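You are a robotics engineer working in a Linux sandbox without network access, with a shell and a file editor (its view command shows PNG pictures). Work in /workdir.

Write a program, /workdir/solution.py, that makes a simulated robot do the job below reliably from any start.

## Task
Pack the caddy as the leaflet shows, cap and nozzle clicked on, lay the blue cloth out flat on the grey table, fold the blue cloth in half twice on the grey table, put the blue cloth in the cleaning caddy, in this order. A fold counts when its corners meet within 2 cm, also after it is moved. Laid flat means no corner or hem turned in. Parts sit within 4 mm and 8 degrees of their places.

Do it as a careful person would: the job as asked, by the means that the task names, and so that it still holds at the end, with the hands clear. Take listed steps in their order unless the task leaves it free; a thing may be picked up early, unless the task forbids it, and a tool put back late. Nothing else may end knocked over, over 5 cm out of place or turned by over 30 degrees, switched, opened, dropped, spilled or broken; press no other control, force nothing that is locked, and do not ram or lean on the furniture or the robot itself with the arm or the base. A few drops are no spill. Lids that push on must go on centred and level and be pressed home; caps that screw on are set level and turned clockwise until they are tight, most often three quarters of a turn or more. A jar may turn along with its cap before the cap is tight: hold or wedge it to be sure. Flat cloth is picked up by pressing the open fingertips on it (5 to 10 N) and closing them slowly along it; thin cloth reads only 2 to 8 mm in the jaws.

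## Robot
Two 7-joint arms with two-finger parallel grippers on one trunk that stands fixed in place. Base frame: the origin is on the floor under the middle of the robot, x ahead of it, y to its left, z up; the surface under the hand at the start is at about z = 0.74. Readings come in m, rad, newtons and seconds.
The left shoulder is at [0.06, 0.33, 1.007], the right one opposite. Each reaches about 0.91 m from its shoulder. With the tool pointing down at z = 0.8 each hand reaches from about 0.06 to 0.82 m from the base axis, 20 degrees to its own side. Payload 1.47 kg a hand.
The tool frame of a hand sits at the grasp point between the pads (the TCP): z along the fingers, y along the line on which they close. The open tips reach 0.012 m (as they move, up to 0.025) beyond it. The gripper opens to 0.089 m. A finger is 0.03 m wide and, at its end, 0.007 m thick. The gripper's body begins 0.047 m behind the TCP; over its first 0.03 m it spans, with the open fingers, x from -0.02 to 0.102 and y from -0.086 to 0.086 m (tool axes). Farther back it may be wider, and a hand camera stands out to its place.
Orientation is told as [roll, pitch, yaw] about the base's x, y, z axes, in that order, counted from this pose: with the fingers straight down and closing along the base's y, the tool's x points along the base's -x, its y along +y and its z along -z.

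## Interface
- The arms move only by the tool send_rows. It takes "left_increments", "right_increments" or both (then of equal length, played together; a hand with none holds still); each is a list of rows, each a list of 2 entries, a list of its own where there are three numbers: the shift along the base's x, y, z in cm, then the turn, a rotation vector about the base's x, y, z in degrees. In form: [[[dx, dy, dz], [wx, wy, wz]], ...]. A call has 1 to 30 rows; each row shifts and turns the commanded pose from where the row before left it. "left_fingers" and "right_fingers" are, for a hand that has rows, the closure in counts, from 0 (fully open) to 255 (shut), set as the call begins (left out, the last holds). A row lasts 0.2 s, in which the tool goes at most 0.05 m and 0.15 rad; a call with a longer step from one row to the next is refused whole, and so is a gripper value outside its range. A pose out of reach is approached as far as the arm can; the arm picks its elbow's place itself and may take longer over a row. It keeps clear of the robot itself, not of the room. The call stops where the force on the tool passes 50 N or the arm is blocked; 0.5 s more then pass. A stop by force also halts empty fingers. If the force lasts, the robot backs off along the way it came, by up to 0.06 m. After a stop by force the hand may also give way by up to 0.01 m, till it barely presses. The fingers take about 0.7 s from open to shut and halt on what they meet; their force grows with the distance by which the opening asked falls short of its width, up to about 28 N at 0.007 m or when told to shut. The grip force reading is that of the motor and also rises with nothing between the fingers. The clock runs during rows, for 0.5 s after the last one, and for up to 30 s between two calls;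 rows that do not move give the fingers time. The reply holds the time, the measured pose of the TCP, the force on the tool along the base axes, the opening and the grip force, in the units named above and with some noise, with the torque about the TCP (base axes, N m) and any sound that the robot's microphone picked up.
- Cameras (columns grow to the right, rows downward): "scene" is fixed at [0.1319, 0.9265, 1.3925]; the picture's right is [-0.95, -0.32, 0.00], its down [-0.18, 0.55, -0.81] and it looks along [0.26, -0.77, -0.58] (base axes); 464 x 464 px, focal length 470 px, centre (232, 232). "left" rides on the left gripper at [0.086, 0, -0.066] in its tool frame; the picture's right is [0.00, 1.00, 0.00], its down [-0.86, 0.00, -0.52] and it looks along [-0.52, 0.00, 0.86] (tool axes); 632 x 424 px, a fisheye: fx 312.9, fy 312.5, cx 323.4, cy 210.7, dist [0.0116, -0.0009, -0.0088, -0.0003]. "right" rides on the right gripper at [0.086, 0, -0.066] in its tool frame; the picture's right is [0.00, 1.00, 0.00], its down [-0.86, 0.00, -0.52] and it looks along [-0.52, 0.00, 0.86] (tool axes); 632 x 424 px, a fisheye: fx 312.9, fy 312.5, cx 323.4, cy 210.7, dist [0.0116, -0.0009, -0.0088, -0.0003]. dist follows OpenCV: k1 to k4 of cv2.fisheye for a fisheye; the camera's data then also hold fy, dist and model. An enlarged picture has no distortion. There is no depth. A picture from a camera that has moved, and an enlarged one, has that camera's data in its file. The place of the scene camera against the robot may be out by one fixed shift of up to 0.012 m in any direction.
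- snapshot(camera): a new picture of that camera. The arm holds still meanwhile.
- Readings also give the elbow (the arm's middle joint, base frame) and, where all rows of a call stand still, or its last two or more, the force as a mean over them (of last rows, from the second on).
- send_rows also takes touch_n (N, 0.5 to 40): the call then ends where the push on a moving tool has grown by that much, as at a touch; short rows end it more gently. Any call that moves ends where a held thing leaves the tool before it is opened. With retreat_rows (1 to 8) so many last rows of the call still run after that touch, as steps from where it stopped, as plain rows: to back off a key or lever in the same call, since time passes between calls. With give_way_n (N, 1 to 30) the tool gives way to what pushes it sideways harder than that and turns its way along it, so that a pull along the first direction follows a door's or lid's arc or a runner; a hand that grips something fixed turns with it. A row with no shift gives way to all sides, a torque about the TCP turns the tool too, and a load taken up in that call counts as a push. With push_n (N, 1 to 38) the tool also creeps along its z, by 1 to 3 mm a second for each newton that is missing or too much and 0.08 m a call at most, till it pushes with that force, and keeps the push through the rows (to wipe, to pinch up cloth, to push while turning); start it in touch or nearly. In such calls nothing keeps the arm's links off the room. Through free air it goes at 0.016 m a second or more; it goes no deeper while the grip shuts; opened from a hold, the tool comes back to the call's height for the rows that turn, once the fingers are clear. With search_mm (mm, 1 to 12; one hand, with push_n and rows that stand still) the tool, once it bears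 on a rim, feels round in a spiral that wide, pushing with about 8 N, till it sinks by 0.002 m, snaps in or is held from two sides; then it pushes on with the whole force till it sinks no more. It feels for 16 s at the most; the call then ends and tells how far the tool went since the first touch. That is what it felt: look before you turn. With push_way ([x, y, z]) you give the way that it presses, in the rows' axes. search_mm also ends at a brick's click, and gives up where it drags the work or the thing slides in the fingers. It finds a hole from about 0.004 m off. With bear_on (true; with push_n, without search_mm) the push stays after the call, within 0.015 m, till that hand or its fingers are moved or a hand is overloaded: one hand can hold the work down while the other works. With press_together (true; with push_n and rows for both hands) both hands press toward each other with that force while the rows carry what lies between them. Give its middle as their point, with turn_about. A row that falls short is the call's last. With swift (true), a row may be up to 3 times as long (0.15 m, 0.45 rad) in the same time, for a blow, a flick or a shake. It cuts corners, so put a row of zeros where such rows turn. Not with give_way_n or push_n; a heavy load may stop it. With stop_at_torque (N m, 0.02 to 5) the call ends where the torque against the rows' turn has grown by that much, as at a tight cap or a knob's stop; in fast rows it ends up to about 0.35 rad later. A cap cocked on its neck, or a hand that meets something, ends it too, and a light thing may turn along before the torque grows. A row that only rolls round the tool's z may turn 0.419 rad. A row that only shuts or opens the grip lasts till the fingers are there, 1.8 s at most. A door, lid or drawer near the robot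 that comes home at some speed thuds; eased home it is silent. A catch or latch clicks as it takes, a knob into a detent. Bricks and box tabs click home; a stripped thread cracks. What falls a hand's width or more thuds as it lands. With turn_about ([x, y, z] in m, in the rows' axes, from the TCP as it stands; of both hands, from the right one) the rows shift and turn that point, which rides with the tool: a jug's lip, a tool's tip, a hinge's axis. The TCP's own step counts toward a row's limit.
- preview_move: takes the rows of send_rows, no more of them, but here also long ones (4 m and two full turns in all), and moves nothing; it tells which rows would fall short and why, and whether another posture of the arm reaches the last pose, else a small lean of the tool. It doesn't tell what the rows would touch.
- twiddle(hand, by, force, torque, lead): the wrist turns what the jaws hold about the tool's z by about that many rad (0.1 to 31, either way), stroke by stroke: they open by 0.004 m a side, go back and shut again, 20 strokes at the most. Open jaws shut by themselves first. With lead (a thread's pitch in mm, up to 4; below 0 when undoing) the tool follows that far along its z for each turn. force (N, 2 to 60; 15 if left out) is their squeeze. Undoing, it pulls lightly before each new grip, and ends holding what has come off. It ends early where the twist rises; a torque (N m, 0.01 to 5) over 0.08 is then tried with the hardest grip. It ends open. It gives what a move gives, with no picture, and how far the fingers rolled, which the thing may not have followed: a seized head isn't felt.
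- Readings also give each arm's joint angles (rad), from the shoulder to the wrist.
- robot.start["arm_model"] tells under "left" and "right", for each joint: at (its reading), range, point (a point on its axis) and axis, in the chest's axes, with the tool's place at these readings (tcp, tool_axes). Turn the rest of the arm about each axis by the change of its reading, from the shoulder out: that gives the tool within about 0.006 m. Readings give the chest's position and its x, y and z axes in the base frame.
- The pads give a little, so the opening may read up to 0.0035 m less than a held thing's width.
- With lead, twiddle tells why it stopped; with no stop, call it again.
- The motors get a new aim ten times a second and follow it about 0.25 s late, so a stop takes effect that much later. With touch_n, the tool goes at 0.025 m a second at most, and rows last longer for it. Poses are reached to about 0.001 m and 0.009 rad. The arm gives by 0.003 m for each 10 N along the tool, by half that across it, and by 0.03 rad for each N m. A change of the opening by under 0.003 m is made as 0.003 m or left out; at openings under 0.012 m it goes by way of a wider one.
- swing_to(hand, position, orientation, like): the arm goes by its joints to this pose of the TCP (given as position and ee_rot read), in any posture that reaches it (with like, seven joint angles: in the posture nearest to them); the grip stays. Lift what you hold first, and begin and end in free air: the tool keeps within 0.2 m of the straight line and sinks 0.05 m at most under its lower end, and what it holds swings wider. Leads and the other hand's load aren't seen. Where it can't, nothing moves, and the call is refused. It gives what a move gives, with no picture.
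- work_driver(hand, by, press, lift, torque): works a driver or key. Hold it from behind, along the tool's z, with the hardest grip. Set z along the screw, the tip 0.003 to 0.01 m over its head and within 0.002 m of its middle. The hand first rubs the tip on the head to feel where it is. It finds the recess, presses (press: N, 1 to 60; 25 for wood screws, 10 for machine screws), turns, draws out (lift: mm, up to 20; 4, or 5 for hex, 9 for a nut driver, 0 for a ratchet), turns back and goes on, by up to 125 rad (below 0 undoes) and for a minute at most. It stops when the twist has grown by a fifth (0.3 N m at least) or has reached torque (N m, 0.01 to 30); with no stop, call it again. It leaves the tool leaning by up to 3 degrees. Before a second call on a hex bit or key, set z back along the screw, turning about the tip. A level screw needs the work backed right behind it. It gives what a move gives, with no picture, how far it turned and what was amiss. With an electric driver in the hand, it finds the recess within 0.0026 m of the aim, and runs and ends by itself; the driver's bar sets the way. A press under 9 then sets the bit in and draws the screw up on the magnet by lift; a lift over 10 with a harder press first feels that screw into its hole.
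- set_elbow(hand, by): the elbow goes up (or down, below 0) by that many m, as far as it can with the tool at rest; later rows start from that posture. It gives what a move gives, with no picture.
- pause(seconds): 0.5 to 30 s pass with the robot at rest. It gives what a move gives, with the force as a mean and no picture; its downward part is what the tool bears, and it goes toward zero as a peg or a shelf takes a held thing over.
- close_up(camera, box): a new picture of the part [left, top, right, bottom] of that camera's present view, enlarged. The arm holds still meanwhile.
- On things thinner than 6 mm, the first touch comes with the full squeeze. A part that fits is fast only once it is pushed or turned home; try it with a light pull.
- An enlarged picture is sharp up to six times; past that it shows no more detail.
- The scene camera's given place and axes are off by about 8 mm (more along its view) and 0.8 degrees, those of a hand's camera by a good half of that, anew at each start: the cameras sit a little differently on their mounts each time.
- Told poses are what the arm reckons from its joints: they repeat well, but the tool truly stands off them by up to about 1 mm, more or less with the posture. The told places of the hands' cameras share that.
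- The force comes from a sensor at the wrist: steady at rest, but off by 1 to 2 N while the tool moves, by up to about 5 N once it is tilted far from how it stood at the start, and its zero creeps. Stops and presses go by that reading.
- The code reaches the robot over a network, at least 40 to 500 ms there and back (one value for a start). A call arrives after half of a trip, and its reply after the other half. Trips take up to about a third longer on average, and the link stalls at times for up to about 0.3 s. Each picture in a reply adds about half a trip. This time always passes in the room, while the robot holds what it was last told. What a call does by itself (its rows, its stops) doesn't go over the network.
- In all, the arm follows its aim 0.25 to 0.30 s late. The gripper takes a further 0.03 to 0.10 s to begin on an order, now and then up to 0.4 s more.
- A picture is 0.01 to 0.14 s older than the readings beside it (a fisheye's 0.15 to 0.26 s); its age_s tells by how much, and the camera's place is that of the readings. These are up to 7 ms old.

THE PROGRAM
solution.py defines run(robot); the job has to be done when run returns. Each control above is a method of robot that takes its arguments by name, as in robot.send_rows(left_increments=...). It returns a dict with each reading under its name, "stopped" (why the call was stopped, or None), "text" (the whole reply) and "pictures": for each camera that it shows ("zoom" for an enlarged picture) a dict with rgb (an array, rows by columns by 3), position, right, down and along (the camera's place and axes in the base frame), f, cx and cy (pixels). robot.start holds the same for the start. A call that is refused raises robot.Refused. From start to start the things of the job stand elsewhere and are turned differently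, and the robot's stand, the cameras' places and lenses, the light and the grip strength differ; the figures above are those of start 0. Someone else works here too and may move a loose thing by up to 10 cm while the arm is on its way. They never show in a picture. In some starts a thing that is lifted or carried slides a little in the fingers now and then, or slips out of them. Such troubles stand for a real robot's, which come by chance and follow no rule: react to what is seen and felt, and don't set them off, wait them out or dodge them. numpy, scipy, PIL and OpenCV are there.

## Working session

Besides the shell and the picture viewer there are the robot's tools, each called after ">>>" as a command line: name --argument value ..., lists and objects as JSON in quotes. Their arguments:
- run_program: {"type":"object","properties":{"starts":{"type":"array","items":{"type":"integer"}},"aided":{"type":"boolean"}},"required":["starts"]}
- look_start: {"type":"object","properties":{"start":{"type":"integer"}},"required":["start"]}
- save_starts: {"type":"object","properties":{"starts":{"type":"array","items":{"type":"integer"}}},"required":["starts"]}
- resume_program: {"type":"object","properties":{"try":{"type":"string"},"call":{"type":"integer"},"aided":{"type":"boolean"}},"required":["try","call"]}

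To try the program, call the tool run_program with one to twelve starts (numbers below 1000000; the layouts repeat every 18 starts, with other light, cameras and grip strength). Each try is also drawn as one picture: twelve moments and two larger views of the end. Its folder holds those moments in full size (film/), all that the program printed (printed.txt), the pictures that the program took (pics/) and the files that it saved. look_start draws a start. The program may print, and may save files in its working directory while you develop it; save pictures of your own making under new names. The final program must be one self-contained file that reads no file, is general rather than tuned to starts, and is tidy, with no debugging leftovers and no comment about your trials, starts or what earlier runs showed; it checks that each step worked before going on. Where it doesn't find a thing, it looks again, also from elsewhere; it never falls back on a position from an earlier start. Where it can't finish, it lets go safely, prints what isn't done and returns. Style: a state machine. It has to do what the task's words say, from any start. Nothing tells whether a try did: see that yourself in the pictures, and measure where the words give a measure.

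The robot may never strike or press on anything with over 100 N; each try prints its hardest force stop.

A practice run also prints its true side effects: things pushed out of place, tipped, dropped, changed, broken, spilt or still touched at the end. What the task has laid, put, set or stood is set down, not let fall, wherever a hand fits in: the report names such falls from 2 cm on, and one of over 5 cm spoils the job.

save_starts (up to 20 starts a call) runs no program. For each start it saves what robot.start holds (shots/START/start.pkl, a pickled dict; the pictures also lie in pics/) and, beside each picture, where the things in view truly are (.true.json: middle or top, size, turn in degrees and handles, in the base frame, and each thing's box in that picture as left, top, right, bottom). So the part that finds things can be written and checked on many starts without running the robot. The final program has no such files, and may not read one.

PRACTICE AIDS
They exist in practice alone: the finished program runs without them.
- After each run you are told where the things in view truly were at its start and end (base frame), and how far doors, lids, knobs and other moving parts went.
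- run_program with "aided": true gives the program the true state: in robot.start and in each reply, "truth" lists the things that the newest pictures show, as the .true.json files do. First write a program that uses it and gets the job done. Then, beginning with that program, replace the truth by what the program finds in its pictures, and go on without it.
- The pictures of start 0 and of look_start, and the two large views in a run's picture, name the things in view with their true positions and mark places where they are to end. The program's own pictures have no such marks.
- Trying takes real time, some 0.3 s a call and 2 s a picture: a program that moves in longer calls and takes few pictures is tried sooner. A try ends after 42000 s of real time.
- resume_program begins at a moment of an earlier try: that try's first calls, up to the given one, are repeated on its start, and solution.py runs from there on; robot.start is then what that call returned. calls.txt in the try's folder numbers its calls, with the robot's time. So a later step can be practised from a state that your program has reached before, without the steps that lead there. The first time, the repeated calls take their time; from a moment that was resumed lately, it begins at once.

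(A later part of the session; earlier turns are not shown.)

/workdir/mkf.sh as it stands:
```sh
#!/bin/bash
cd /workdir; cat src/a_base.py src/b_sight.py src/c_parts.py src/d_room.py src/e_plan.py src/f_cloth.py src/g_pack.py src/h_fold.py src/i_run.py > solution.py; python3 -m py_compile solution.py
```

```bash
cd /workdir && cat src/e_plan.py && grep -n "ENTRY\|BASES" src/*.py | head -20; cat src/dev.py
```

```text
# ---------------------------------------------------------------- how to carry a part

STAND_OFF = 0.065
ENTRY = {SPRAY: 0.024, BRUSH: 0.024, BLOWER: 0.024, CAP: 0.024, NOZZLE: 0.01}
BASES = {CAP: (SPRAY, 0.083), NOZZLE: (BLOWER, 0.085)}


class Grip:
    """A way to hold a part: the angle of its top from the back of the hand towards the camera (degrees), the height
    on the part that lies between the pads, how far behind the tips and towards the camera that is (mm), and a cost."""

    def __init__(self, slant, height, depth, shift=0.0, cost=0.0):
        self.slant, self.cost = np.radians(slant), cost
        self.height, self.depth, self.shift = height / 1000, depth / 1000, shift / 1000

    def width(self, part):
        """The part's greatest width between the pads."""
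        beyond = np.linspace(0, part.length, 50) - self.height
        behind = self.depth + beyond * np.cos(self.slant)
        between = (np.abs(self.shift + beyond * np.sin(self.slant)) < 0.015) & (behind > 0) & (behind < 0.038)
        return 2 * max(part.radius_at(self.height + by) for by in beyond[between])

    def poses(self, placed):
        """Tool poses all round the part that hold it so, with the jaws closing nearly level."""
        axis = placed.axis
        first = unit(np.cross(axis, UP if abs(axis[2]) < 0.95 else heading(0)))
        turns = np.arange(24)[:, None] * np.pi / 12
        y = np.cos(turns) * first + np.sin(turns) * np.cross(axis, first)
        x = np.sin(self.slant) * axis + np.cos(self.slant) * np.cross(axis, y)
        R = np.dstack([x, y, np.cross(x, y)])
        R = R[(np.abs(y[:, 2]) < 0.3) & (R[:, 2, 2] < 0.2) & (x[:, 2] > -0.8)]
        return placed.at(self.height) - R @ [self.shift, 0, tip_length(self.width(placed.part)) - self.depth], R


GRIPS = {
    SPRAY: [Grip(0, 66, 11), Grip(40, 60, 15), Grip(70, 52, 11), Grip(90, 50, 15), Grip(-90, 50, 15)],
    BLOWER: [Grip(0, 50, 12), Grip(40, 50, 15), Grip(65, 50, 16), Grip(82.6, 50, 18), Grip(-82.6, 50, 18)],
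    BRUSH: [Grip(38, 54, 12), Grip(50, 58, 14), Grip(65, 58, 14), Grip(72, 60, 4.5, cost=0.5), Grip(88, 60, 8.5),
            Grip(-88, 60, 8.5)],
    CAP: [Grip(0, 19, 11), Grip(35, 20, 7, cost=0.2), Grip(75, 19, 8.5), Grip(90, 17, 12), Grip(-90, 15, 12),
          Grip(160, 12, 9, -5), Grip(-110, 14, 7, -3), Grip(180, 13, 13), Grip(90, 28, 12, cost=0.4),
          Grip(90, 2, 12, cost=0.4), Grip(-90, 28, 12, cost=0.4), Grip(-90, 2, 12, cost=0.4)],
    NOZZLE: [Grip(-45, 13, 4.6, -10.4), Grip(100, 12, 6.5), Grip(-100, 12, 6.5), Grip(0, 12, 8),
             Grip(100, 0, 8.5, cost=0.3), Grip(-100, 0, 8.5, cost=0.3), Grip(-60, 11, 5.9, -11.6, 0.2),
             Grip(100, 32, 3.2, cost=0.6), Grip(-100, 32, 3.2, cost=0.6)]}


@dataclass
class Hold:
    """A hand at a part: its pose, its joints, how wide it can open there, and what speaks against it."""
    p: np.ndarray
    R: np.ndarray
    q: np.ndarray
    opening: float
    cost: float


@dataclass
class Transfer:
    """One trip of a part: to its seat, or to a free spot where the other hand or another grip takes over."""
    hand: str
    grip: Grip
    pick: Hold
    place: Hold
    target: Placed
    final: bool
    cost: float


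def seat_of(part, room):
    """Where the part belongs."""
    if part in BASES:
        base, height = room.parts[BASES[part][0]], BASES[part][1]
        return Placed(part, base.at(height + part.length / 2), base.axis)
    hole = room.slabs[CADDY].place([*HOLES[part][:2], 0])
    return Placed(part, at_height(hole, HOLE_FLOOR + part.length / 2), UP)


def stand_off(p, R, rise=0.0):
    return p - STAND_OFF * R[..., 2] + rise * UP


class Planner:
    """Finds the cheapest chain of one or two trips that brings a part to its seat."""

    def __init__(self, body, room, part, failed=()):
        self.body, self.part, self.failed = body, part, failed
        self.heights = room.heights((part,), max(0.74, room.parts[part].centre[0] + 0.07))
        self.obstacles = Obstacles(self.heights)
        self.at_seat = Obstacles(room.heights(but=(part, BASES[part][0]))) if part in BASES else self.obstacles
        self.seat = seat_of(part, room)
        self.seats = {(hand, grip): self.holds(hand, grip, [self.seat], self.at_seat, ENTRY[part])[0]
                      for hand, grip in product(HANDS, GRIPS[part])}

    def holds(self, hand, grip, places, obstacles, rise=0.0):
        """For each place of the part, the ways in which that hand can hold it there."""
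        poses = [grip.poses(placed) for placed in places]
        owner = np.repeat(np.arange(len(places)), [len(p) for p, _ in poses])
        p, R = (np.concatenate(column) for column in zip(*poses))
        arm, width, found = self.body.arms[hand], grip.width(self.part), [[] for _ in places]
        (fingers, rest), (wide, wide_rest) = (hand_shape(width, width + extra) for extra in (0.009, 0.02))
        wrists, opposite = p - 0.25 * R[..., 2], self.body.arms[other(hand)].shoulder
        keep = ((np.linalg.norm(wrists - arm.shoulder, axis=1) < 0.73) & (np.hypot(*(wrists - opposite).T[:2]) > 0.25)
                & ((wrists[:, 0] > 0.17) | (np.abs(wrists[:, 1]) > 0.5)))
        p, R, owner = p[keep], R[keep], owner[keep]
        short = np.maximum(-obstacles.clearance(p, R, fingers, 0.0025), 0) / np.maximum(-R[:, 2, 2], 0.01)
        p = p - (short + 0.001 * (short > 0))[:, None] * R[..., 2]
        keep = (short < 0.55 * grip.depth - 0.001) & (obstacles.clearance(p, R, rest, 0.008) > 0.004)
        p, R, owner, short = p[keep], R[keep], owner[keep], short[keep]
        q, back = arm.postures(p, R), stand_off(p, R, rise)
        slack = np.minimum(arm.slack(q), arm.slack(arm.postures(back, R)))
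        height = np.minimum(obstacles.arm_clearance(arm, q), obstacles.clearance(p, R, wide_rest, 0.02) + 0.01)
        roomy = (obstacles.clearance(p, R, wide, 0.008) > -0.0005) & (obstacles.clearance(p, R, wide_rest, 0.008) > 0)
        cost = (3 * np.clip(0.3 - slack, 0, 1) + 15 * np.clip(0.04 - height, 0, 0.04) + 0.5 * ~roomy
                + 0.2 * np.arccos(np.clip(-R[:, 2, 2], -1, 1)) + 1.5 * np.abs(R[:, 2, 1])
                + 2.5 * np.clip(0.45 - q[:, 5], 0, 0.4) + 2 * short / grip.depth)
        for other_hand, place, turned in self.failed:
            alike = (np.linalg.norm(p - place, axis=1) < 0.03) & ((R * turned).sum((1, 2)) > 2.8)
            cost += 2.5 * alike * (other_hand == hand)
        for i in np.flatnonzero((slack > 0.03) & (obstacles.arm_clearance(arm, q) > 0)):
            found[owner[i]].append(Hold(p[i], R[i], q[i], width + (0.02 if roomy[i] else 0.009), cost[i]))
        return found

    def trip(self, hand, grip, picks, places, target, extra=0.0):
        now = self.body.joints(hand)
        trips = [Transfer(hand, grip, pick, place, target, target is self.seat, extra + grip.cost + pick.cost
                          + place.cost + 0.04 * (np.abs(pick.q - now).sum() + np.abs(pick.q - place.q).sum()))
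                 for pick, place in product(picks, places)]
        return min(trips, key=lambda trip: trip.cost, default=None)

    def free_spots(self):
        """A few well spread places on the bare table between the arms, with a cost for being hemmed in."""
        x, y = GRID[..., 0], GRID[..., 1]
        room = CELL * cv2.distanceTransform(np.uint8((self.heights < TABLE + 0.002) & (x > NEAR_EDGE)), cv2.DIST_L2, 5)
        merit = np.minimum(room, 0.1) - 0.15 * np.abs(y) - 0.2 * np.clip(x - 0.5, 0, 1)
        merit[(room < self.part.length / 2 + 0.015) | (x < NEAR_EDGE + 0.065) | (np.abs(y) > 0.3)] = -1
        spots = []
        while merit.max() > -1 and len(spots) < 10:
            cell = np.unravel_index(merit.argmax(), merit.shape)
            spots.append((GRID[cell], 6 * max(0.0, 0.09 - room[cell])))
            merit[np.linalg.norm(GRID - GRID[cell], axis=-1) < 0.06] = -1
        return spots

    def stopovers(self):
        """Ways to leave the part on the table, each with the cost of getting it from there to its seat."""
        tilts = [tilt for tilt in self.part.tilts if tilt < 3 and (tilt > 1 or self.part.radius > 0.013)]
        axes = [np.cos(tilt) * UP + np.sin(tilt) * heading(azimuth)
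                for tilt in tilts for azimuth in (np.arange(12) * np.pi / 6 if tilt else (0.0,))]
        pairs = list(product(self.free_spots(), axes))
        places = [Placed(self.part, spot + self.part.rise(axis) * UP, axis) for (spot, _), axis in pairs]
        costs = np.full(len(places), np.inf)
        for (hand, grip), seats in self.seats.items():
            for i, picks in enumerate(self.holds(hand, grip, places, self.obstacles) if seats and places else ()):
                best = [min(holds, key=lambda hold: hold.cost) for holds in (picks, seats) if holds]
                if picks:
                    onward = grip.cost + best[0].cost + best[1].cost + 0.04 * np.abs(best[0].q - best[1].q).sum()
                    costs[i] = min(costs[i], 0.6 + onward + pairs[i][0][1])
        return [(placed, cost) for placed, cost in zip(places, costs) if cost < np.inf]

    def plan(self, placed, patience):
        """The next trip for the part; the less patience is left, the more a stopover counts against it."""
        picks = {key: self.holds(*key, [placed], self.obstacles)[0] for key in self.seats}
        trips = [self.trip(*key, picks[key], self.seats[key], self.seat) for key in self.seats]
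        if min((trip.cost for trip in trips if trip), default=np.inf) > 1.0:
            stopovers = self.stopovers()
            for key in (key for key in self.seats if picks[key] and stopovers):
                holds = self.holds(*key, [target for target, _ in stopovers], self.obstacles)
                trips += [self.trip(*key, picks[key], places, target, cost + 2.0 * (1 - patience))
                          for places, (target, cost) in zip(holds, stopovers)]
        return min((trip for trip in trips if trip), key=lambda trip: trip.cost, default=None)

    def onward(self, trip, to_seat):
        """A new end for a trip whose part is in the hand already."""
        ends = [(self.seat, 0.0 if to_seat else 9.0, self.seats[trip.hand, trip.grip])]
        stopovers = self.stopovers()
        if stopovers:
            holds = self.holds(trip.hand, trip.grip, [target for target, _ in stopovers], self.obstacles)
            ends += [(*stopover, places) for stopover, places in zip(stopovers, holds)]
        here = replace(trip.pick, q=self.body.joints(trip.hand))
        trips = [self.trip(trip.hand, trip.grip, [here], places, target, cost) for target, cost, places in ends]
        return min((trip for trip in trips if trip), key=lambda trip: trip.cost, default=None)
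src/dev2.py:28:    if s.part in BASES: line+=' base '+err(s.room.parts[BASES[s.part][0]])
src/e_plan.py:6:ENTRY = {SPRAY: 0.024, BRUSH: 0.024, BLOWER: 0.024, CAP: 0.024, NOZZLE: 0.01}
src/e_plan.py:7:BASES = {CAP: (SPRAY, 0.083), NOZZLE: (BLOWER, 0.085)}
src/e_plan.py:74:    if part in BASES:
src/e_plan.py:75:        base, height = room.parts[BASES[part][0]], BASES[part][1]
src/e_plan.py:92:        self.at_seat = Obstacles(room.heights(but=(part, BASES[part][0]))) if part in BASES else self.obstacles
src/e_plan.py:94:        self.seats = {(hand, grip): self.holds(hand, grip, [self.seat], self.at_seat, ENTRY[part])[0]
src/g_pack.py:357:            mouth, arm = trip.target.at(ENTRY[self.part]), self.body.arms[hand]
src/g_pack.py:365:        goal = stand_off(p, R, ENTRY[self.part] + 0.02) if trip.final else p + LOAD_HEADROOM * UP
src/g_pack.py:384:        return self.part not in BASES or BASES[self.part][0] in self.room.packed
src/g_pack.py:428:        if self.part not in BASES:
src/g_pack.py:430:        base = fit_outline(self.room.parts[BASES[self.part][0]], view, UP[None] / 0.0005, np.eye(3)[:2] / 0.01,
src/g_pack.py:450:        base = BASES[self.part][0] if self.part in BASES else None
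src/g_pack.py:457:        hand, seat, entry = self.trip.hand, seat_of(self.part, self.room), ENTRY[self.part]
src/g_pack.py:458:        tries, pushed_on = self.attempt(f"seat the {self.part.name}", 7), self.part in BASES
src/g_pack.py:497:        if seen is None and self.part not in BASES:
src/g_pack.py:503:        if self.part in BASES and not self.clicked:

# ---- dev helpers
import time, pickle, traceback
np.set_printoptions(precision=4,suppress=True,linewidth=220)
_LOG=open('log.txt','w'); _T0=time.time(); _N=[0]; _CALLS=[]; _LAST=[None]
def say(*a):
    print(*a,file=_LOG); _LOG.flush()
_call=Body.call
def _logged(self,name,**k):
    r=_call(self,name,**k); _N[0]+=1; _LAST[0]=r
    _CALLS.append((_N[0],name,k,{a:b for a,b in r.items() if a not in('pictures',)},None))
    if r.get('stopped'): say('   #%d %s STOP %s'%(_N[0],name,r['stopped'][:110]))
    extra=[l for l in r['text'].split('\n') if not l.startswith(('left_','right_','chest','time_s','left joints','right joints','taken')) and 'of its own' not in l and 'stops so far' not in l and l[:40]!=(r.get('stopped') or '')[:40] and l.strip()]
    if extra: say('   #%d %s TEXT %s'%(_N[0],name,' | '.join(extra)[:300]))
    return r
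Body.call=_logged
def show(b,tag,hands=HANDS):
    r=b.reading
    say('#%d t=%.1f real=%.0f %s'%(_N[0],r['time_s'],time.time()-_T0,tag),*['| %s %s F%s gap %.4f gf %.0f'%(h[0],r[h+'_position'],r[h+'_force'],r[h+'_finger_gap'],r[h+'_grip_force']) for h in hands])
def truth(name,r=None):
    for t in (r or _LAST[0]).get('truth',[]):
        if t['name']==name and 'centre' in t: return t
def zoom(b,cam,point,half):
    v=View(b.robot.start['pictures'][cam]); u=v.pixels(point)
    if cam!='scene':
        p0,R0=np.array(b.robot.start[cam+'_position']),Rotation.from_euler('xyz',b.robot.start[cam+'_ee_rot']).as_matrix()@TOOL_DOWN
        p,R=b.pose(cam); u=v.pixels(p0+R0@R.T@(np.asarray(point)-p))
    H,W=v.rgb.shape[:2]; u=np.clip(u,half,[W-half,H-half])
    return b.call('close_up',camera=cam,box=[int(u[0]-half),int(u[1]-half),int(u[0]+half),int(u[1]+half)])
def dump(): pickle.dump(_CALLS,open('calls.pkl','wb'))
import os
START=int(os.getcwd().split('start')[-1].split('_')[0])
def layout(robot):
    c=truth('blue cloth',robot.start)['centre']
    C=[[0.446,-0.007],[0.441,0.025],[0.444,-0.023],[0.359,-0.024],[0.41,0.029],[0.45,0.09],[0.413,-0.066],[0.484,-0.026],[0.444,-0.012],[0.418,0.067],[0.441,0.042],[0.369,-0.01],[0.493,-0.031],[0.392,-0.056],[0.391,0.142],[0.462,0.008],[0.454,-0.088],[0.444,-0.077]]
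    return int(np.argmin(np.linalg.norm(np.array(C)-c[:2],axis=1)))
def run(robot):
    try: experiment(robot)
    except Exception: say(traceback.format_exc()); print(traceback.format_exc()[-300:])
    dump()
```

```bash
cd /workdir && ./mkf.sh && python3 t/dry.py && awk 'length>120' solution.py | head; wc -l solution.py; cp solution.py v/sol_056.py; diff src_052/f_cloth.py src/f_cloth.py
```

```text
undefined set()
self attrs set()
unused ['run'] []
2757 solution.py
234,235c234,235
< STOWING = [(-0.141, 1.15), (-0.141, 1.04), (-0.141, 0.99), (-0.111, 0.965), (-0.061, 0.93), (0.059, 0.818),
<            (0.087, 0.794)]
---
> STOWING = [(-0.141, 1.15), (-0.141, 1.04), (-0.141, 0.99), (-0.111, 0.965), (-0.061, 0.93), (0.055, 0.818),
>            (0.083, 0.794)]
307c307,308
<     rising = lifted.routes([(0.07, 1.0), (0.04, HANG + 0.01)])
---
>     to_middle_line = -centre[1] * lifted.out[1]
>     rising = lifted.routes([(0.07, 1.0), (max(to_middle_line, 0.04), HANG + 0.01)])
421c422
<         tray = caddy.place([0, -0.045, 0])
---
>         tray = caddy.place(CADDY.pockets[0].mean(0))
424c425
<             start, aside = tray - (0.054 - 0.066 * tilt) * np.cross(UP, way), 0.02 * unit(tray - caddy.centre)
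---
>             start, aside = tray - (0.044 - 0.066 * tilt) * np.cross(UP, way), 0.027 * unit(tray - caddy.centre)
```

>>> run_program --starts '[123,124,125,126,127,128,129,130,131,132,133,134]'

```text
start 123: the program ran to its end; ended at 330 s after 128 calls; force stops 0; side effects: none; picture: runs/056_start123/film.png
truly, at the start (base frame, m): cleaning caddy middle [0.44, -0.427, 0.755], turned -82.0 degrees; screen spray middle [0.369, 0.281, 0.811], turned -76.0 degrees; keyboard brush middle [0.488, 0.251, 0.802], turned -96.0 degrees; air blower middle [0.643, 0.229, 0.805], turned 50.0 degrees; spray cap middle [0.438, 0.325, 0.754], turned 174.0 degrees; blower nozzle middle [0.42, 0.223, 0.764], turned -133.0 degrees; blue cloth middle [0.462, 0.008, 0.76], its own corners [[0.506, 0.095, 0.741], [0.416, 0.042, 0.741], [0.382, -0.106, 0.741], [0.585, 0.013, 0.744]], 27% lying open; grey table top [0.595, -0.085, 0.74], turned 90.0 degrees; cleaning caddy top [0.404, -0.432, 0.745], turned -82.0 degrees; parts board middle [0.488, 0.251, 0.753], turned -96.0 degrees
truly, at the end (base frame, m): cleaning caddy middle [0.443, -0.426, 0.755], turned -82.0 degrees; screen spray middle [0.546, -0.325, 0.798], turned -136.0 degrees; keyboard brush middle [0.56, -0.408, 0.802], turned 53.0 degrees; air blower middle [0.543, -0.531, 0.817], turned 33.0 degrees; spray cap middle [0.326, 0.388, 0.755], turned -133.0 degrees; blower nozzle middle [0.418, 0.225, 0.764], turned 176.0 degrees; blue cloth middle [0.462, 0.008, 0.76], its own corners [[0.506, 0.095, 0.741], [0.416, 0.042, 0.741], [0.382, -0.106, 0.741], [0.585, 0.013, 0.744]], 27% lying open; grey table top [0.595, -0.085, 0.74], turned 90.0 degrees; cleaning caddy top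 [0.407, -0.431, 0.745], turned -82.0 degrees; blue plug middle [0.482, -0.879, 0.746], turned 0.0 degrees
truly, parts that move: cardboard file low inner wall turns from 90 (shut) to 0 (open) degrees: -0 at the start, -0 to -0 on the way, -0 at the end; cardboard file low wall top turns from 90 (shut) to 0 (open) degrees: -0 at the start, -0 to -0 on the way, -0 at the end; cardboard file low outer wall turns from 90 (shut) to 0 (open) degrees: 0 at the start, 0 to 0 on the way, 0 at the end
Stopped: could not see where the blower goes. Not done: pack the caddy; lay the cloth out flat; fold the cloth once; fold the cloth twice; put the cloth in the caddy.

start 124: the program ran to its end; ended at 537 s after 218 calls; force stops 0; side effects: none; picture: runs/056_start124/film.png
truly, at the start (base frame, m): cleaning caddy middle [0.447, -0.447, 0.755], turned 39.0 degrees; screen spray middle [0.449, 0.298, 0.811], turned -95.0 degrees; keyboard brush middle [0.387, 0.304, 0.802], turned -95.0 degrees; air blower middle [0.243, 0.428, 0.766], turned -8.0 degrees; spray cap middle [0.255, 0.278, 0.773], turned 152.0 degrees; blower nozzle middle [0.344, 0.345, 0.764], turned 89.0 degrees; blue cloth middle [0.454, -0.088, 0.761], its own corners [[0.472, 0.016, 0.741], [0.422, -0.083, 0.741], [0.406, -0.22, 0.741], [0.557, -0.029, 0.742]], 27% lying open; grey table top [0.595, -0.085, 0.74], turned 90.0 degrees; cleaning caddy top [0.469, -0.475, 0.745], turned 39.0 degrees; teal t-shirt middle [0.813, -0.485, 0.776], its own corners (two of the hem, then the upper outer ends) [[0.734, -0.49, 0.745], [0.806, -0.482, 0.745], [0.863, -0.584, 0.745], [0.758, -0.409, 0.745]], the middle of its top edge [0.897, -0.508, 0.749], 20% lying open; parts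 board middle [0.387, 0.304, 0.753], turned -95.0 degrees; returns basket middle [0.81, -0.495, 0.76], turned -90.0 degrees
truly, at the end (base frame, m): cleaning caddy middle [0.447, -0.447, 0.755], turned 39.0 degrees; screen spray middle [0.307, -0.408, 0.798], turned -81.0 degrees; keyboard brush middle [0.373, -0.355, 0.802], turned -129.0 degrees; air blower middle [0.439, -0.302, 0.792], turned 132.0 degrees; spray cap middle [0.307, -0.408, 0.843], turned 76.0 degrees; blower nozzle middle [0.439, -0.302, 0.853], turned 13.0 degrees; blue cloth middle [0.481, -0.48, 0.748], its own corners [[0.6, -0.489, 0.749], [0.599, -0.485, 0.757], [0.594, -0.482, 0.762], [0.599, -0.487, 0.746]], 27% lying open; grey table top [0.595, -0.085, 0.74], turned 90.0 degrees; cleaning caddy top [0.469, -0.475, 0.745], turned 39.0 degrees; blue plug middle [0.482, -0.879, 0.746], turned 0.0 degrees

start 125: the program ran to its end; ended at 513 s after 204 calls; force stops 0; side effects: none; picture: runs/056_start125/film.png
truly, at the start (base frame, m): cleaning caddy middle [0.434, -0.47, 0.755], turned 94.0 degrees; screen spray middle [0.387, 0.134, 0.758], turned -3.0 degrees; keyboard brush middle [0.375, 0.266, 0.802], turned -92.0 degrees; air blower middle [0.486, 0.373, 0.766], turned 166.0 degrees; spray cap middle [0.472, 0.245, 0.773], turned 160.0 degrees; blower nozzle middle [0.396, 0.301, 0.764], turned -120.0 degrees; blue cloth middle [0.444, -0.077, 0.762], its own corners [[0.463, 0.032, 0.741], [0.378, -0.064, 0.741], [0.397, -0.206, 0.741], [0.536, -0.008, 0.742]], 27% lying open; grey table top [0.595, -0.085, 0.74], turned 90.0 degrees; cleaning caddy top [0.47, -0.467, 0.745], turned 94.0 degrees; parts board middle [0.375, 0.266,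 0.753], turned -92.0 degrees
truly, at the end (base frame, m): cleaning caddy middle [0.435, -0.464, 0.755], turned 94.0 degrees; screen spray middle [0.322, -0.557, 0.798], turned -105.0 degrees; keyboard brush middle [0.317, -0.472, 0.802], turned -17.0 degrees; air blower middle [0.312, -0.387, 0.792], turned -62.0 degrees; spray cap middle [0.322, -0.557, 0.843], turned 71.0 degrees; blower nozzle middle [0.312, -0.387, 0.853], turned -1.0 degrees; blue cloth middle [0.489, -0.459, 0.749], its own corners [[0.562, -0.55, 0.748], [0.562, -0.552, 0.758], [0.564, -0.548, 0.757], [0.563, -0.548, 0.746]], 26% lying open; grey table top [0.595, -0.085, 0.74], turned 90.0 degrees; cleaning caddy top [0.471, -0.462, 0.745], turned 94.0 degrees; blue plug middle [0.482, -0.879, 0.746], turned 0.0 degrees

start 126: the program ran to its end; ended at 419 s after 198 calls; force stops 0; side effects: none; picture: runs/056_start126/film.png
truly, at the start (base frame, m): cleaning caddy middle [0.472, -0.429, 0.755], turned 90.0 degrees; screen spray middle [0.522, 0.172, 0.758], turned -156.0 degrees; keyboard brush middle [0.402, 0.252, 0.802], turned -66.0 degrees; air blower middle [0.544, 0.315, 0.805], turned 124.0 degrees; spray cap middle [0.347, 0.207, 0.773], turned 173.0 degrees; blower nozzle middle [0.436, 0.307, 0.764], turned -93.0 degrees; blue cloth middle [0.446, -0.007, 0.761], its own corners [[0.474, 0.104, 0.741], [0.386, -0.002, 0.741], [0.39, -0.12, 0.741], [0.54, 0.031, 0.744]], 24% lying open; grey table top [0.595, -0.085, 0.74], turned 90.0 degrees; cleaning caddy top [0.508, -0.43, 0.745], turned 90.0 degrees; parts board middle [0.402, 0.252, 0.753], turned -66.0 degrees; teal t-shirt middle [0.813, -0.486, 0.776], its own corners (two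 of the hem, then the upper outer ends) [[0.734, -0.49, 0.745], [0.806, -0.482, 0.745], [0.862, -0.584, 0.745], [0.758, -0.409, 0.745]], the middle of its top edge [0.897, -0.509, 0.749], 20% lying open; returns basket middle [0.81, -0.495, 0.76], turned -90.0 degrees
truly, at the end (base frame, m): cleaning caddy middle [0.472, -0.43, 0.755], turned 90.0 degrees; screen spray middle [0.353, -0.515, 0.798], turned 178.0 degrees; keyboard brush middle [0.355, -0.43, 0.802], turned -65.0 degrees; air blower middle [0.356, -0.344, 0.792], turned 79.0 degrees; spray cap middle [0.353, -0.515, 0.843], turned 124.0 degrees; blower nozzle middle [0.356, -0.344, 0.853], turned 33.0 degrees; blue cloth middle [0.524, -0.431, 0.751], its own corners [[0.595, -0.525, 0.746], [0.594, -0.525, 0.75], [0.597, -0.524, 0.76], [0.595, -0.51, 0.746]], 26% lying open; grey table top [0.595, -0.085, 0.74], turned 90.0 degrees; cleaning caddy top [0.508, -0.43, 0.745], turned 90.0 degrees; blue plug middle [0.482, -0.88, 0.746], turned 0.0 degrees
truly, parts that move: cardboard file low wall top turns from 90 (shut) to 0 (open) degrees: -0 at the start, -0 to -0 on the way, -0 at the end; cardboard file low inner wall turns from 90 (shut) to 0 (open) degrees: -0 at the start, -0 to -0 on the way, -0 at the end

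start 127: the program ran to its end; ended at 530 s after 245 calls; force stops 0; side effects: none; picture: runs/056_start127/film.png
truly, at the start (base frame, m): cleaning caddy middle [0.453, -0.323, 0.755], turned -135.0 degrees; screen spray middle [0.612, 0.462, 0.759], turned 4.0 degrees; keyboard brush middle [0.486, 0.341, 0.802], turned -87.0 degrees; air blower middle [0.639, 0.314, 0.805], turned 128.0 degrees; spray cap middle [0.362, 0.298, 0.773], turned -163.0 degrees; blower nozzle middle [0.346, 0.393, 0.746], turned 98.0 degrees; blue cloth middle [0.441, 0.025, 0.761], its own corners [[0.445, 0.136, 0.741], [0.406, 0.023, 0.741], [0.403, -0.119, 0.741], [0.537, 0.071, 0.742]], 24% lying open; grey table top [0.595, 0.015, 0.74], turned 90.0 degrees; cleaning caddy top [0.427, -0.297, 0.745], turned -135.0 degrees; parts board middle [0.486, 0.341, 0.753], turned -87.0 degrees
truly, at the end (base frame, m): cleaning caddy middle [0.453, -0.322, 0.755], turned -135.0 degrees; screen spray middle [0.596, -0.346, 0.798], turned 101.0 degrees; keyboard brush middle [0.537, -0.406, 0.802], turned -102.0 degrees; air blower middle [0.477, -0.465, 0.792], turned 10.0 degrees; spray cap middle [0.595, -0.345, 0.843], turned 138.0 degrees; blower nozzle middle [0.477, -0.465, 0.853], turned 153.0 degrees; blue cloth middle [0.415, -0.286, 0.749], its own corners [[0.3, -0.292, 0.75], [0.295, -0.299, 0.756], [0.298, -0.299, 0.757], [0.299, -0.29, 0.746]], 27% lying open; grey table top [0.595, 0.015, 0.74], turned 90.0 degrees; cleaning caddy top [0.428, -0.297, 0.745], turned -135.0 degrees; blue plug middle [0.482, -0.779, 0.746], turned 0.0 degrees; blue plug middle [0.534, -0.787, 0.746], turned 0.0 degrees
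truly, parts that move: cardboard file low inner wall turns from 90 (shut) to 0 (open) degrees: -0 at the start, -0 to -0 on the way, -0 at the end

start 128: the program ran to its end; ended at 717 s after 283 calls; force stops 0; side effects: none; picture: runs/056_start128/film.png
truly, at the start (base frame, m): cleaning caddy middle [0.472, -0.366, 0.755], turned 159.0 degrees; screen spray middle [0.449, 0.275, 0.811], turned -51.0 degrees; keyboard brush middle [0.394, 0.294, 0.802], turned -82.0 degrees; air blower middle [0.515, 0.429, 0.766], turned -172.0 degrees; spray cap middle [0.215, 0.195, 0.755], turned 109.0 degrees; blower nozzle middle [0.335, 0.322, 0.764], turned 75.0 degrees; blue cloth middle [0.444, -0.023, 0.762], its own corners [[0.472, 0.076, 0.741], [0.383, -0.019, 0.741], [0.402, -0.145, 0.741], [0.524, 0.034, 0.741]], 24% lying open; grey table top [0.595, -0.085, 0.74], turned 90.0 degrees; cleaning caddy top [0.485, -0.333, 0.745], turned 159.0 degrees; parts board middle [0.394, 0.294, 0.753], turned -82.0 degrees
truly, at the end (base frame, m): cleaning caddy middle [0.464, -0.364, 0.755], turned 159.0 degrees; screen spray middle [0.501, -0.505, 0.798], turned -111.0 degrees; keyboard brush middle [0.422, -0.474, 0.802], turned -142.0 degrees; air blower middle [0.342, -0.444, 0.792], turned 161.0 degrees; spray cap middle [0.501, -0.505, 0.843], turned 111.0 degrees; blower nozzle middle [0.341, -0.446, 0.854], turned 58.0 degrees; blue cloth middle [0.481, -0.313, 0.749], its own corners [[0.596, -0.291, 0.748], [0.596, -0.282, 0.756], [0.593, -0.278, 0.756], [0.591, -0.29, 0.746]], 27% lying open; grey table top [0.595, -0.085, 0.74], turned 90.0 degrees; cleaning caddy top [0.476, -0.331, 0.745], turned 159.0 degrees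; blue plug middle [0.482, -0.879, 0.746], turned 0.0 degrees
truly, parts that move: cardboard file low inner wall turns from 90 (shut) to 0 (open) degrees: -0 at the start, -0 to -0 on the way, -0 at the end

start 129: the program ran to its end; ended at 612 s after 236 calls; force stops 0; side effects: none; picture: runs/056_start129/film.png
truly, at the start (base frame, m): cleaning caddy middle [0.467, -0.447, 0.755], turned 127.0 degrees; screen spray middle [0.473, 0.212, 0.811], turned 85.0 degrees; keyboard brush middle [0.42, 0.249, 0.802], turned -102.0 degrees; air blower middle [0.56, 0.236, 0.805], turned -67.0 degrees; spray cap middle [0.302, 0.248, 0.773], turned 34.0 degrees; blower nozzle middle [0.343, 0.19, 0.746], turned -178.0 degrees; blue cloth middle [0.359, -0.024, 0.76], its own corners [[0.404, 0.068, 0.741], [0.307, 0.009, 0.741], [0.276, -0.134, 0.741], [0.471, -0.032, 0.741]], 25% lying open; grey table top [0.595, -0.085, 0.74], turned 90.0 degrees; cleaning caddy top [0.496, -0.425, 0.745], turned 127.0 degrees; parts board middle [0.42, 0.249, 0.753], turned -102.0 degrees; caddy leaflet middle [0.838, -0.096, 0.873], turned -87.0 degrees; teal t-shirt middle [0.813, -0.485, 0.776], its own corners (two of the hem, then the upper outer ends) [[0.734, -0.49, 0.745], [0.806, -0.482, 0.745], [0.863, -0.584, 0.745], [0.758, -0.409, 0.745]], the middle of its top edge [0.897, -0.508, 0.749], 20% lying open
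truly, at the end (base frame, m): cleaning caddy middle [0.475, -0.444, 0.755], turned 126.0 degrees; screen spray middle [0.428, -0.582, 0.798], turned -4.0 degrees; keyboard brush middle [0.379, -0.513, 0.802], turned 169.0 degrees; air blower middle [0.329, -0.444, 0.792], turned -175.0 degrees; spray cap middle [0.428, -0.582, 0.843], turned -65.0 degrees; blower nozzle middle [0.332, -0.444, 0.854], turned 8.0 degrees; blue cloth middle [0.507, -0.406, 0.752], its own corners [[0.619, -0.461, 0.746], [0.622, -0.455, 0.752], [0.621, -0.448, 0.752], [0.605, -0.415, 0.746]], 26% lying open; grey table top [0.595, -0.085, 0.74], turned 90.0 degrees; cleaning caddy top [0.504, -0.423, 0.745], turned 126.0 degrees; blue plug middle [0.482, -0.879, 0.746], turned 0.0 degrees

start 130: the program ran to its end; ended at 549 s after 243 calls; force stops 0; side effects: none; picture: runs/056_start130/film.png
truly, at the start (base frame, m): cleaning caddy middle [0.435, -0.289, 0.755], turned 151.0 degrees; screen spray middle [0.458, 0.396, 0.811], turned -94.0 degrees; keyboard brush middle [0.396, 0.401, 0.802], turned -94.0 degrees; air blower middle [0.52, 0.287, 0.766], turned 3.0 degrees; spray cap middle [0.224, 0.464, 0.754], turned -156.0 degrees; blower nozzle middle [0.409, 0.352, 0.746], turned -78.0 degrees; blue cloth middle [0.41, 0.029, 0.763], its own corners [[0.447, 0.132, 0.741], [0.374, 0.061, 0.741], [0.345, -0.113, 0.741], [0.52, 0.069, 0.742]], 26% lying open; grey table top [0.595, 0.015, 0.74], turned 90.0 degrees; cleaning caddy top [0.452, -0.257, 0.745], turned 151.0 degrees; parts board middle [0.396, 0.401, 0.753], turned -94.0 degrees
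truly, at the end (base frame, m): cleaning caddy middle [0.434, -0.288, 0.755], turned 151.0 degrees; screen spray middle [0.452, -0.432, 0.798], turned 131.0 degrees; keyboard brush middle [0.377, -0.392, 0.802], turned -116.0 degrees; air blower middle [0.303, -0.35, 0.792], turned 31.0 degrees; spray cap middle [0.452, -0.432, 0.843], turned -8.0 degrees; blower nozzle middle [0.303, -0.35, 0.853], turned 107.0 degrees; blue cloth middle [0.431, -0.247, 0.759], its own corners [[0.576, -0.229, 0.747], [0.564, -0.238, 0.765], [0.256, -0.212, 0.743], [0.567, -0.223, 0.746]], 31% lying open; grey table top [0.595, 0.015, 0.74], turned 90.0 degrees; cleaning caddy top [0.452, -0.256, 0.745], turned 151.0 degrees; parts board middle [0.399, 0.421, 0.753], turned -96.0 degrees; blue plug middle [0.482, -0.779, 0.746], turned 0.0 degrees; blue plug middle [0.534, -0.787, 0.746], turned 0.0 degrees
truly, parts that move: light switch rocker turns from -7 (shut) to 7 (open) degrees: 7 at the start, 7 to 7 on the way, 7 at the end
Stopped: the cloth doesn't lie within the caddy's tray. Not done: put the cloth in the caddy.

start 131: the program ran to its end; ended at 371 s after 154 calls; force stops 0; side effects: none; picture: runs/056_start131/film.png
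truly, at the start (base frame, m): cleaning caddy middle [0.417, -0.348, 0.755], turned 25.0 degrees; screen spray middle [0.561, 0.254, 0.758], turned -175.0 degrees; keyboard brush middle [0.393, 0.349, 0.802], turned -86.0 degrees; air blower middle [0.533, 0.464, 0.766], turned -2.0 degrees; spray cap middle [0.336, 0.379, 0.773], turned 66.0 degrees; blower nozzle middle [0.205, 0.307, 0.746], turned -29.0 degrees; blue cloth middle [0.45, 0.09, 0.759], its own corners [[0.491, 0.197, 0.741], [0.421, 0.1, 0.741], [0.368, -0.042, 0.741], [0.555, 0.11, 0.742]], 26% lying open; grey table top [0.595, 0.015, 0.74], turned 90.0 degrees; cleaning caddy top [0.432, -0.381, 0.745], turned 25.0 degrees; parts board middle [0.393, 0.349, 0.753], turned -86.0 degrees
truly, at the end (base frame, m): cleaning caddy middle [0.42, -0.346, 0.755], turned 24.0 degrees; screen spray middle [0.295, -0.273, 0.798], turned 105.0 degrees; keyboard brush middle [0.372, -0.237, 0.802], turned -131.0 degrees; air blower middle [0.45, -0.203, 0.792], turned 127.0 degrees; spray cap middle [0.295, -0.273, 0.843], turned 21.0 degrees; blower nozzle middle [0.369, -0.272, 0.776], turned 130.0 degrees; blue cloth middle [0.45, 0.09, 0.759], its own corners [[0.491, 0.197, 0.741], [0.421, 0.1, 0.741], [0.368, -0.042, 0.741], [0.555, 0.11, 0.742]], 26% lying open; grey table top [0.595, 0.015, 0.74], turned 90.0 degrees; cleaning caddy top [0.435, -0.378, 0.745], turned 24.0 degrees; blue plug middle [0.482, -0.779, 0.746], turned 0.0 degrees; blue plug middle [0.534, -0.787, 0.746], turned 0.0 degrees; parts board middle [0.393, 0.349, 0.753], turned -86.0 degrees
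truly, parts that move: cardboard file low outer wall turns from 90 (shut) to 0 (open) degrees: 0 at the start, 0 to 0 on the way, 0 at the end; cardboard file low wall top turns from 90 (shut) to 0 (open) degrees: -0 at the start, -0 to -0 on the way, -0 at the end; cardboard file low inner wall turns from 90 (shut) to 0 (open) degrees: -0 at the start, -0 to -0 on the way, -0 at the end
Stopped: could not get at the nozzle. Not done: pack the caddy; lay the cloth out flat; fold the cloth once; fold the cloth twice; put the cloth in the caddy.

start 132: the program ran to its end; ended at 577 s after 223 calls; force stops 0; side effects: none; picture: runs/056_start132/film.png
truly, at the start (base frame, m): cleaning caddy middle [0.459, -0.435, 0.755], turned -161.0 degrees; screen spray middle [0.577, 0.344, 0.811], turned 51.0 degrees; keyboard brush middle [0.483, 0.288, 0.802], turned -76.0 degrees; air blower middle [0.633, 0.223, 0.766], turned -168.0 degrees; spray cap middle [0.352, 0.328, 0.754], turned -169.0 degrees; blower nozzle middle [0.532, 0.311, 0.764], turned 124.0 degrees; blue cloth middle [0.413, -0.066, 0.761], its own corners [[0.434, 0.034, 0.741], [0.351, -0.059, 0.741], [0.374, -0.185, 0.741], [0.496, -0.016, 0.741]], 25% lying open; grey table top [0.595, -0.085, 0.74], turned 90.0 degrees; cleaning caddy top [0.447, -0.401, 0.745], turned -161.0 degrees; parts board middle [0.483, 0.288, 0.753], turned -76.0 degrees
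truly, at the end (base frame, m): cleaning caddy middle [0.458, -0.437, 0.755], turned -162.0 degrees; screen spray middle [0.576, -0.522, 0.798], turned -40.0 degrees; keyboard brush middle [0.494, -0.549, 0.802], turned -122.0 degrees; air blower middle [0.414, -0.576, 0.792], turned 9.0 degrees; spray cap middle [0.576, -0.522, 0.843], turned 80.0 degrees; blower nozzle middle [0.414, -0.577, 0.853], turned -57.0 degrees; blue cloth middle [0.439, -0.383, 0.749], its own corners [[0.329, -0.339, 0.747], [0.328, -0.343, 0.75], [0.335, -0.344, 0.754], [0.331, -0.345, 0.746]], 26% lying open; grey table top [0.595, -0.085, 0.74], turned 90.0 degrees; cleaning caddy top [0.447, -0.403, 0.745], turned -162.0 degrees; blue plug middle [0.482, -0.879, 0.746], turned 0.0 degrees

start 133: the program ran to its end; ended at 549 s after 241 calls; force stops 0; side effects: none; picture: runs/056_start133/film.png
truly, at the start (base frame, m): cleaning caddy middle [0.426, -0.5, 0.755], turned 35.0 degrees; screen spray middle [0.435, 0.359, 0.811], turned 170.0 degrees; keyboard brush middle [0.53, 0.314, 0.802], turned -101.0 degrees; air blower middle [0.678, 0.252, 0.805], turned 65.0 degrees; spray cap middle [0.376, 0.33, 0.773], turned -13.0 degrees; blower nozzle middle [0.601, 0.265, 0.764], turned 72.0 degrees; blue cloth middle [0.484, -0.026, 0.759], its own corners [[0.514, 0.082, 0.741], [0.456, -0.024, 0.741], [0.409, -0.156, 0.741], [0.592, 0.017, 0.744]], 27% lying open; grey table top [0.595, -0.085, 0.74], turned 90.0 degrees; cleaning caddy top [0.447, -0.529, 0.745], turned 35.0 degrees; parts board middle [0.53, 0.314, 0.753], turned -101.0 degrees
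truly, at the end (base frame, m): cleaning caddy middle [0.438, -0.482, 0.755], turned 35.0 degrees; screen spray middle [0.3, -0.434, 0.798], turned 140.0 degrees; keyboard brush middle [0.371, -0.385, 0.802], turned -131.0 degrees; air blower middle [0.441, -0.336, 0.792], turned -51.0 degrees; spray cap middle [0.3, -0.434, 0.843], turned -74.0 degrees; blower nozzle middle [0.441, -0.336, 0.853], turned 71.0 degrees; blue cloth middle [0.473, -0.512, 0.748], its own corners [[0.59, -0.537, 0.748], [0.588, -0.533, 0.757], [0.586, -0.53, 0.757], [0.59, -0.534, 0.746]], 27% lying open; grey table top [0.595, -0.085, 0.74], turned 90.0 degrees; cleaning caddy top [0.458, -0.512, 0.745], turned 35.0 degrees; blue plug middle [0.482, -0.88, 0.746], turned 0.0 degrees

start 134: the program ran to its end; ended at 515 s after 241 calls; force stops 0; side effects: none; picture: runs/056_start134/film.png
truly, at the start (base frame, m): cleaning caddy middle [0.445, -0.357, 0.755], turned -143.0 degrees; screen spray middle [0.314, 0.271, 0.811], turned -145.0 degrees; keyboard brush middle [0.392, 0.246, 0.802], turned -106.0 degrees; air blower middle [0.61, 0.161, 0.766], turned 86.0 degrees; spray cap middle [0.421, 0.339, 0.755], turned -103.0 degrees; blower nozzle middle [0.265, 0.3, 0.764], turned 166.0 degrees; blue cloth middle [0.444, -0.012, 0.759], its own corners [[0.477, 0.078, 0.741], [0.372, 0.005, 0.741], [0.369, -0.109, 0.741], [0.568, 0.027, 0.746]], 28% lying open; grey table top [0.595, -0.085, 0.74], turned 90.0 degrees; cleaning caddy top [0.423, -0.328, 0.745], turned -143.0 degrees; parts board middle [0.392, 0.246, 0.753], turned -106.0 degrees
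truly, at the end (base frame, m): cleaning caddy middle [0.446, -0.357, 0.755], turned -143.0 degrees; screen spray middle [0.586, -0.399, 0.798], turned 142.0 degrees; keyboard brush middle [0.518, -0.45, 0.802], turned -166.0 degrees; air blower middle [0.45, -0.503, 0.792], turned 5.0 degrees; spray cap middle [0.586, -0.399, 0.843], turned -149.0 degrees; blower nozzle middle [0.45, -0.503, 0.853], turned -76.0 degrees; blue cloth middle [0.409, -0.326, 0.749], its own corners [[0.293, -0.302, 0.747], [0.293, -0.3, 0.751], [0.296, -0.307, 0.757], [0.294, -0.306, 0.746]], 26% lying open; grey table top [0.595, -0.085, 0.74], turned 90.0 degrees; cleaning caddy top [0.424, -0.329, 0.745], turned -143.0 degrees; blue plug middle [0.482, -0.879, 0.746], turned 0.0 degrees
```

View /workdir/runs/056_start123/film.png

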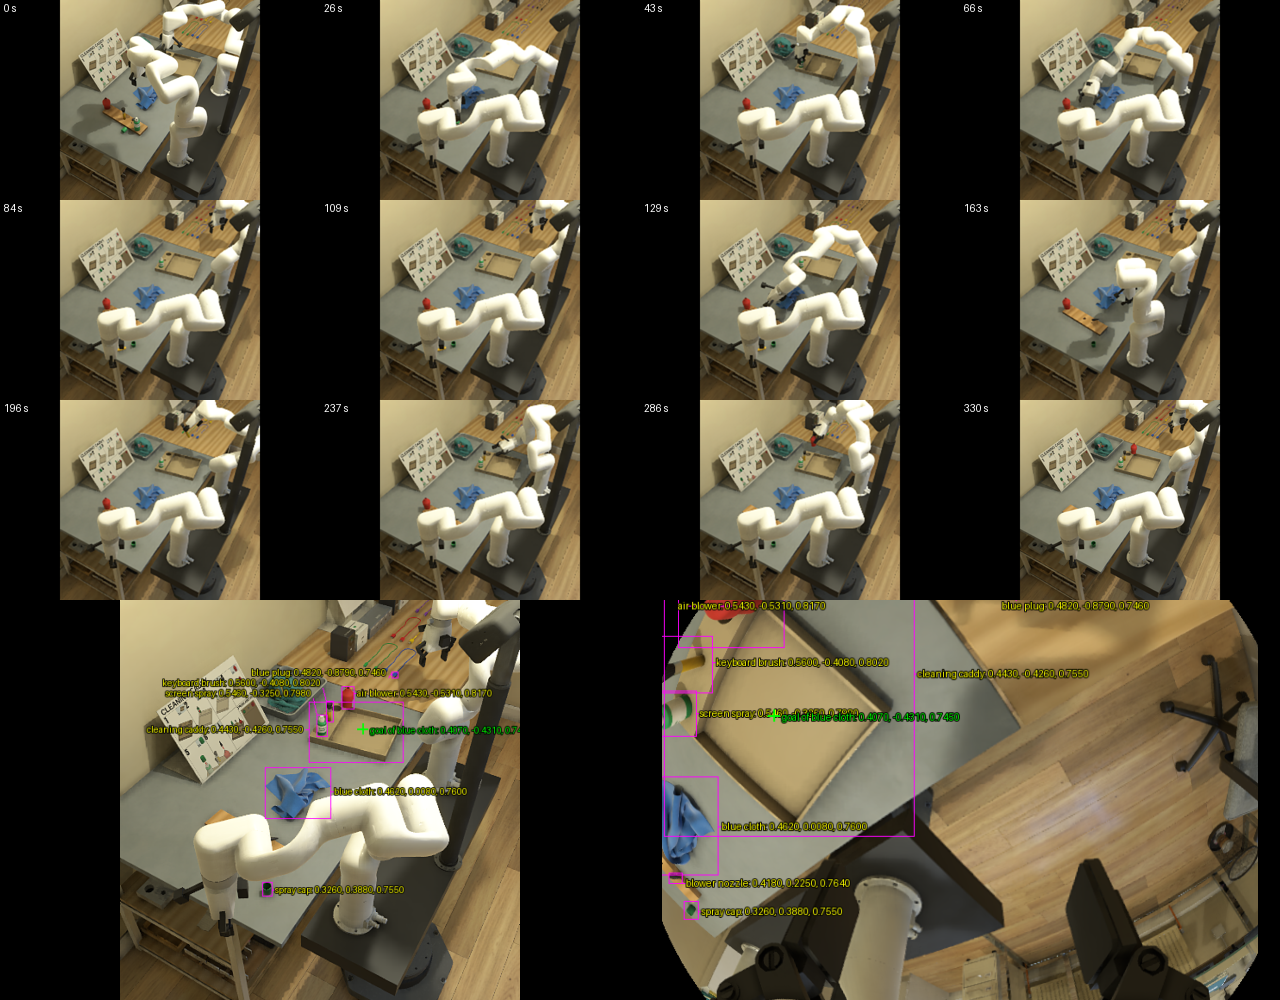

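```bash
cd /workdir && ls runs/056_start123 runs/056_start123/pics | head -80; cut -c1-150 runs/056_start123/calls.txt | sed -n 50,130p; cat exp/rs.py exp/r51.py
```

```text
runs/056_start123:
calls.txt
film
film.png
pics
printed.txt
solution.py

runs/056_start123/pics:
000_left.json
000_left.png
000_right.json
000_right.png
000_scene.json
000_scene.png
003_left.json
003_left.png
004_zoom.json
004_zoom.png
005_zoom.json
005_zoom.png
006_right.json
006_right.png
007_zoom.json
007_zoom.png
008_zoom.json
008_zoom.png
010_left.json
010_left.png
011_right.json
011_right.png
016_zoom.json
016_zoom.png
023_right.json
023_right.png
030_zoom.json
030_zoom.png
033_left.json
033_left.png
038_zoom.json
038_zoom.png
040_zoom.json
040_zoom.png
050_left.json
050_left.png
055_zoom.json
055_zoom.png
056_right.json
056_right.png
060_left.json
060_left.png
066_zoom.json
066_zoom.png
067_right.json
067_right.png
072_left.json
072_left.png
075_zoom.json
075_zoom.png
088_zoom.json
088_zoom.png
094_zoom.json
094_zoom.png
097_right.json
097_right.png
099_zoom.json
099_zoom.png
101_right.json
101_right.png
103_zoom.json
103_zoom.png
106_zoom.json
106_zoom.png
115_zoom.json
115_zoom.png
117_left.json
117_left.png
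121_zoom.json
121_zoom.png
127_zoom.json
50 131.8 s snapshot
51 140.0 s send_rows
52 142.1 s send_rows
53 146.7 s send_rows
54 146.8 s snapshot
55 153.0 s send_rows
56 153.1 s close_up
57 155.6 s send_rows
58 157.6 s send_rows
59 158.7 s send_rows
60 162.7 s send_rows
61 164.7 s send_rows
62 166.6 s send_rows
63 167.6 s send_rows
64 169.4 s send_rows
65 175.9 s send_rows
66 181.8 s send_rows
67 181.8 s close_up
68 184.3 s send_rows
69 186.1 s send_rows
70 187.1 s send_rows
71 192.8 s send_rows
72 192.9 s close_up
73 196.4 s send_rows
74 196.4 s snapshot
75 199.7 s send_rows
76 199.8 s close_up
77 202.3 s send_rows
78 202.4 s snapshot
79 205.6 s send_rows
80 205.7 s close_up
81 209.2 s send_rows
82 209.3 s close_up
83 211.2 s send_rows
84 212.2 s send_rows
85 220.8 s send_rows
86 221.8 s send_rows
87 223.2 s send_rows
88 225.2 s send_rows
89 226.4 s send_rows
90 226.5 s close_up
91 231.2 s send_rows
92 231.3 s snapshot
93 236.9 s send_rows
94 243.0 s send_rows
95 243.1 s close_up
96 245.0 s send_rows
97 247.0 s send_rows
98 248.4 s send_rows
99 254.7 s send_rows
100 254.8 s close_up
101 258.3 s send_rows
102 258.4 s snapshot
103 265.1 s send_rows
104 265.2 s close_up
105 268.7 s send_rows
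106 268.8 s snapshot
107 275.6 s send_rows
108 275.7 s close_up
109 279.2 s send_rows
110 279.3 s snapshot
111 286.2 s send_rows
112 286.3 s close_up
113 289.9 s send_rows
114 290.0 s snapshot
115 296.8 s send_rows
116 296.9 s close_up
117 300.4 s send_rows
118 300.5 s snapshot
119 307.5 s send_rows
120 307.5 s close_up
121 311.1 s send_rows
122 311.1 s snapshot
123 318.2 s send_rows
124 318.2 s close_up
125 322.0 s send_rows
126 323.2 s send_rows
127 324.9 s send_rows
128 329.6 s send_rows
def restore(robot,run,cls):
    d='/workdir/runs/%s/'%run; V=pickle.load(open(d+'views.pkl','rb')); calls=pickle.load(open(d+'calls.pkl','rb'))
    if 'arm_model' not in robot.start: robot.start['arm_model']=pickle.load(open('/workdir/shots/0/start.pkl','rb'))['arm_model']
    robot.start.setdefault('pictures',{})['scene']=robot.snapshot(camera='scene')['pictures']['scene']
    j=cls(robot); _LAST[0]=robot.start
    for n,h,tool,gap,m,g,T in V: j.cameras.mounts[h],j.cameras.greys[h]=m,g
    for h in HANDS: j.cameras.lenses[h]=View(j.cameras.picture(h),j.body.pose(h),j.cameras.mounts[h],j.cameras.greys[h])
    for c in calls:
        for slab,name in((CADDY,'cleaning caddy'),(BOARD,'parts board')):
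            t=truth(name,c[3]) if c[3].get('truth') else None
            if t and slab not in j.room.slabs: j.room.lay(Laid(slab,at_height(t['centre'],slab.top),np.radians(t['yaw'])))
    j.cloth_centre=at_height(truth('blue cloth')['centre'],TABLE); j.room.cloth_top=TABLE+.03; j.t0=j.body.reading['time_s']
    return j
def pack_virtual(j):
    for q in PARTS: j.room.parts[q]=seat_of(q,j.room); j.room.packed.add(q)
def experiment(robot):
    j=restore(robot,'045_start%d'%START,Folder); del j.t0
    for q in PARTS[:4]:
        t=truth(TN[q],robot.start); j.room.parts[q]=seat_of(q,j.room); j.room.packed.add(q)
    t=truth('cleaning caddy',robot.start)
    if t: j.room.lay(Laid(CADDY,at_height(t['centre'],.769),np.radians(t['yaw'])))
    j.part=NOZZLE; LIMIT[:]=[900,70,4]
    if START==51:
        j.room.parts[NOZZLE]=seat_of(NOZZLE,j.room); j.trip=Transfer('right',GRIPS[NOZZLE][0],None,None,None,True,0)
        drive2(j,j.press_home,'after_packing')
    else: drive2(j,j.find_part,'after_packing')
```

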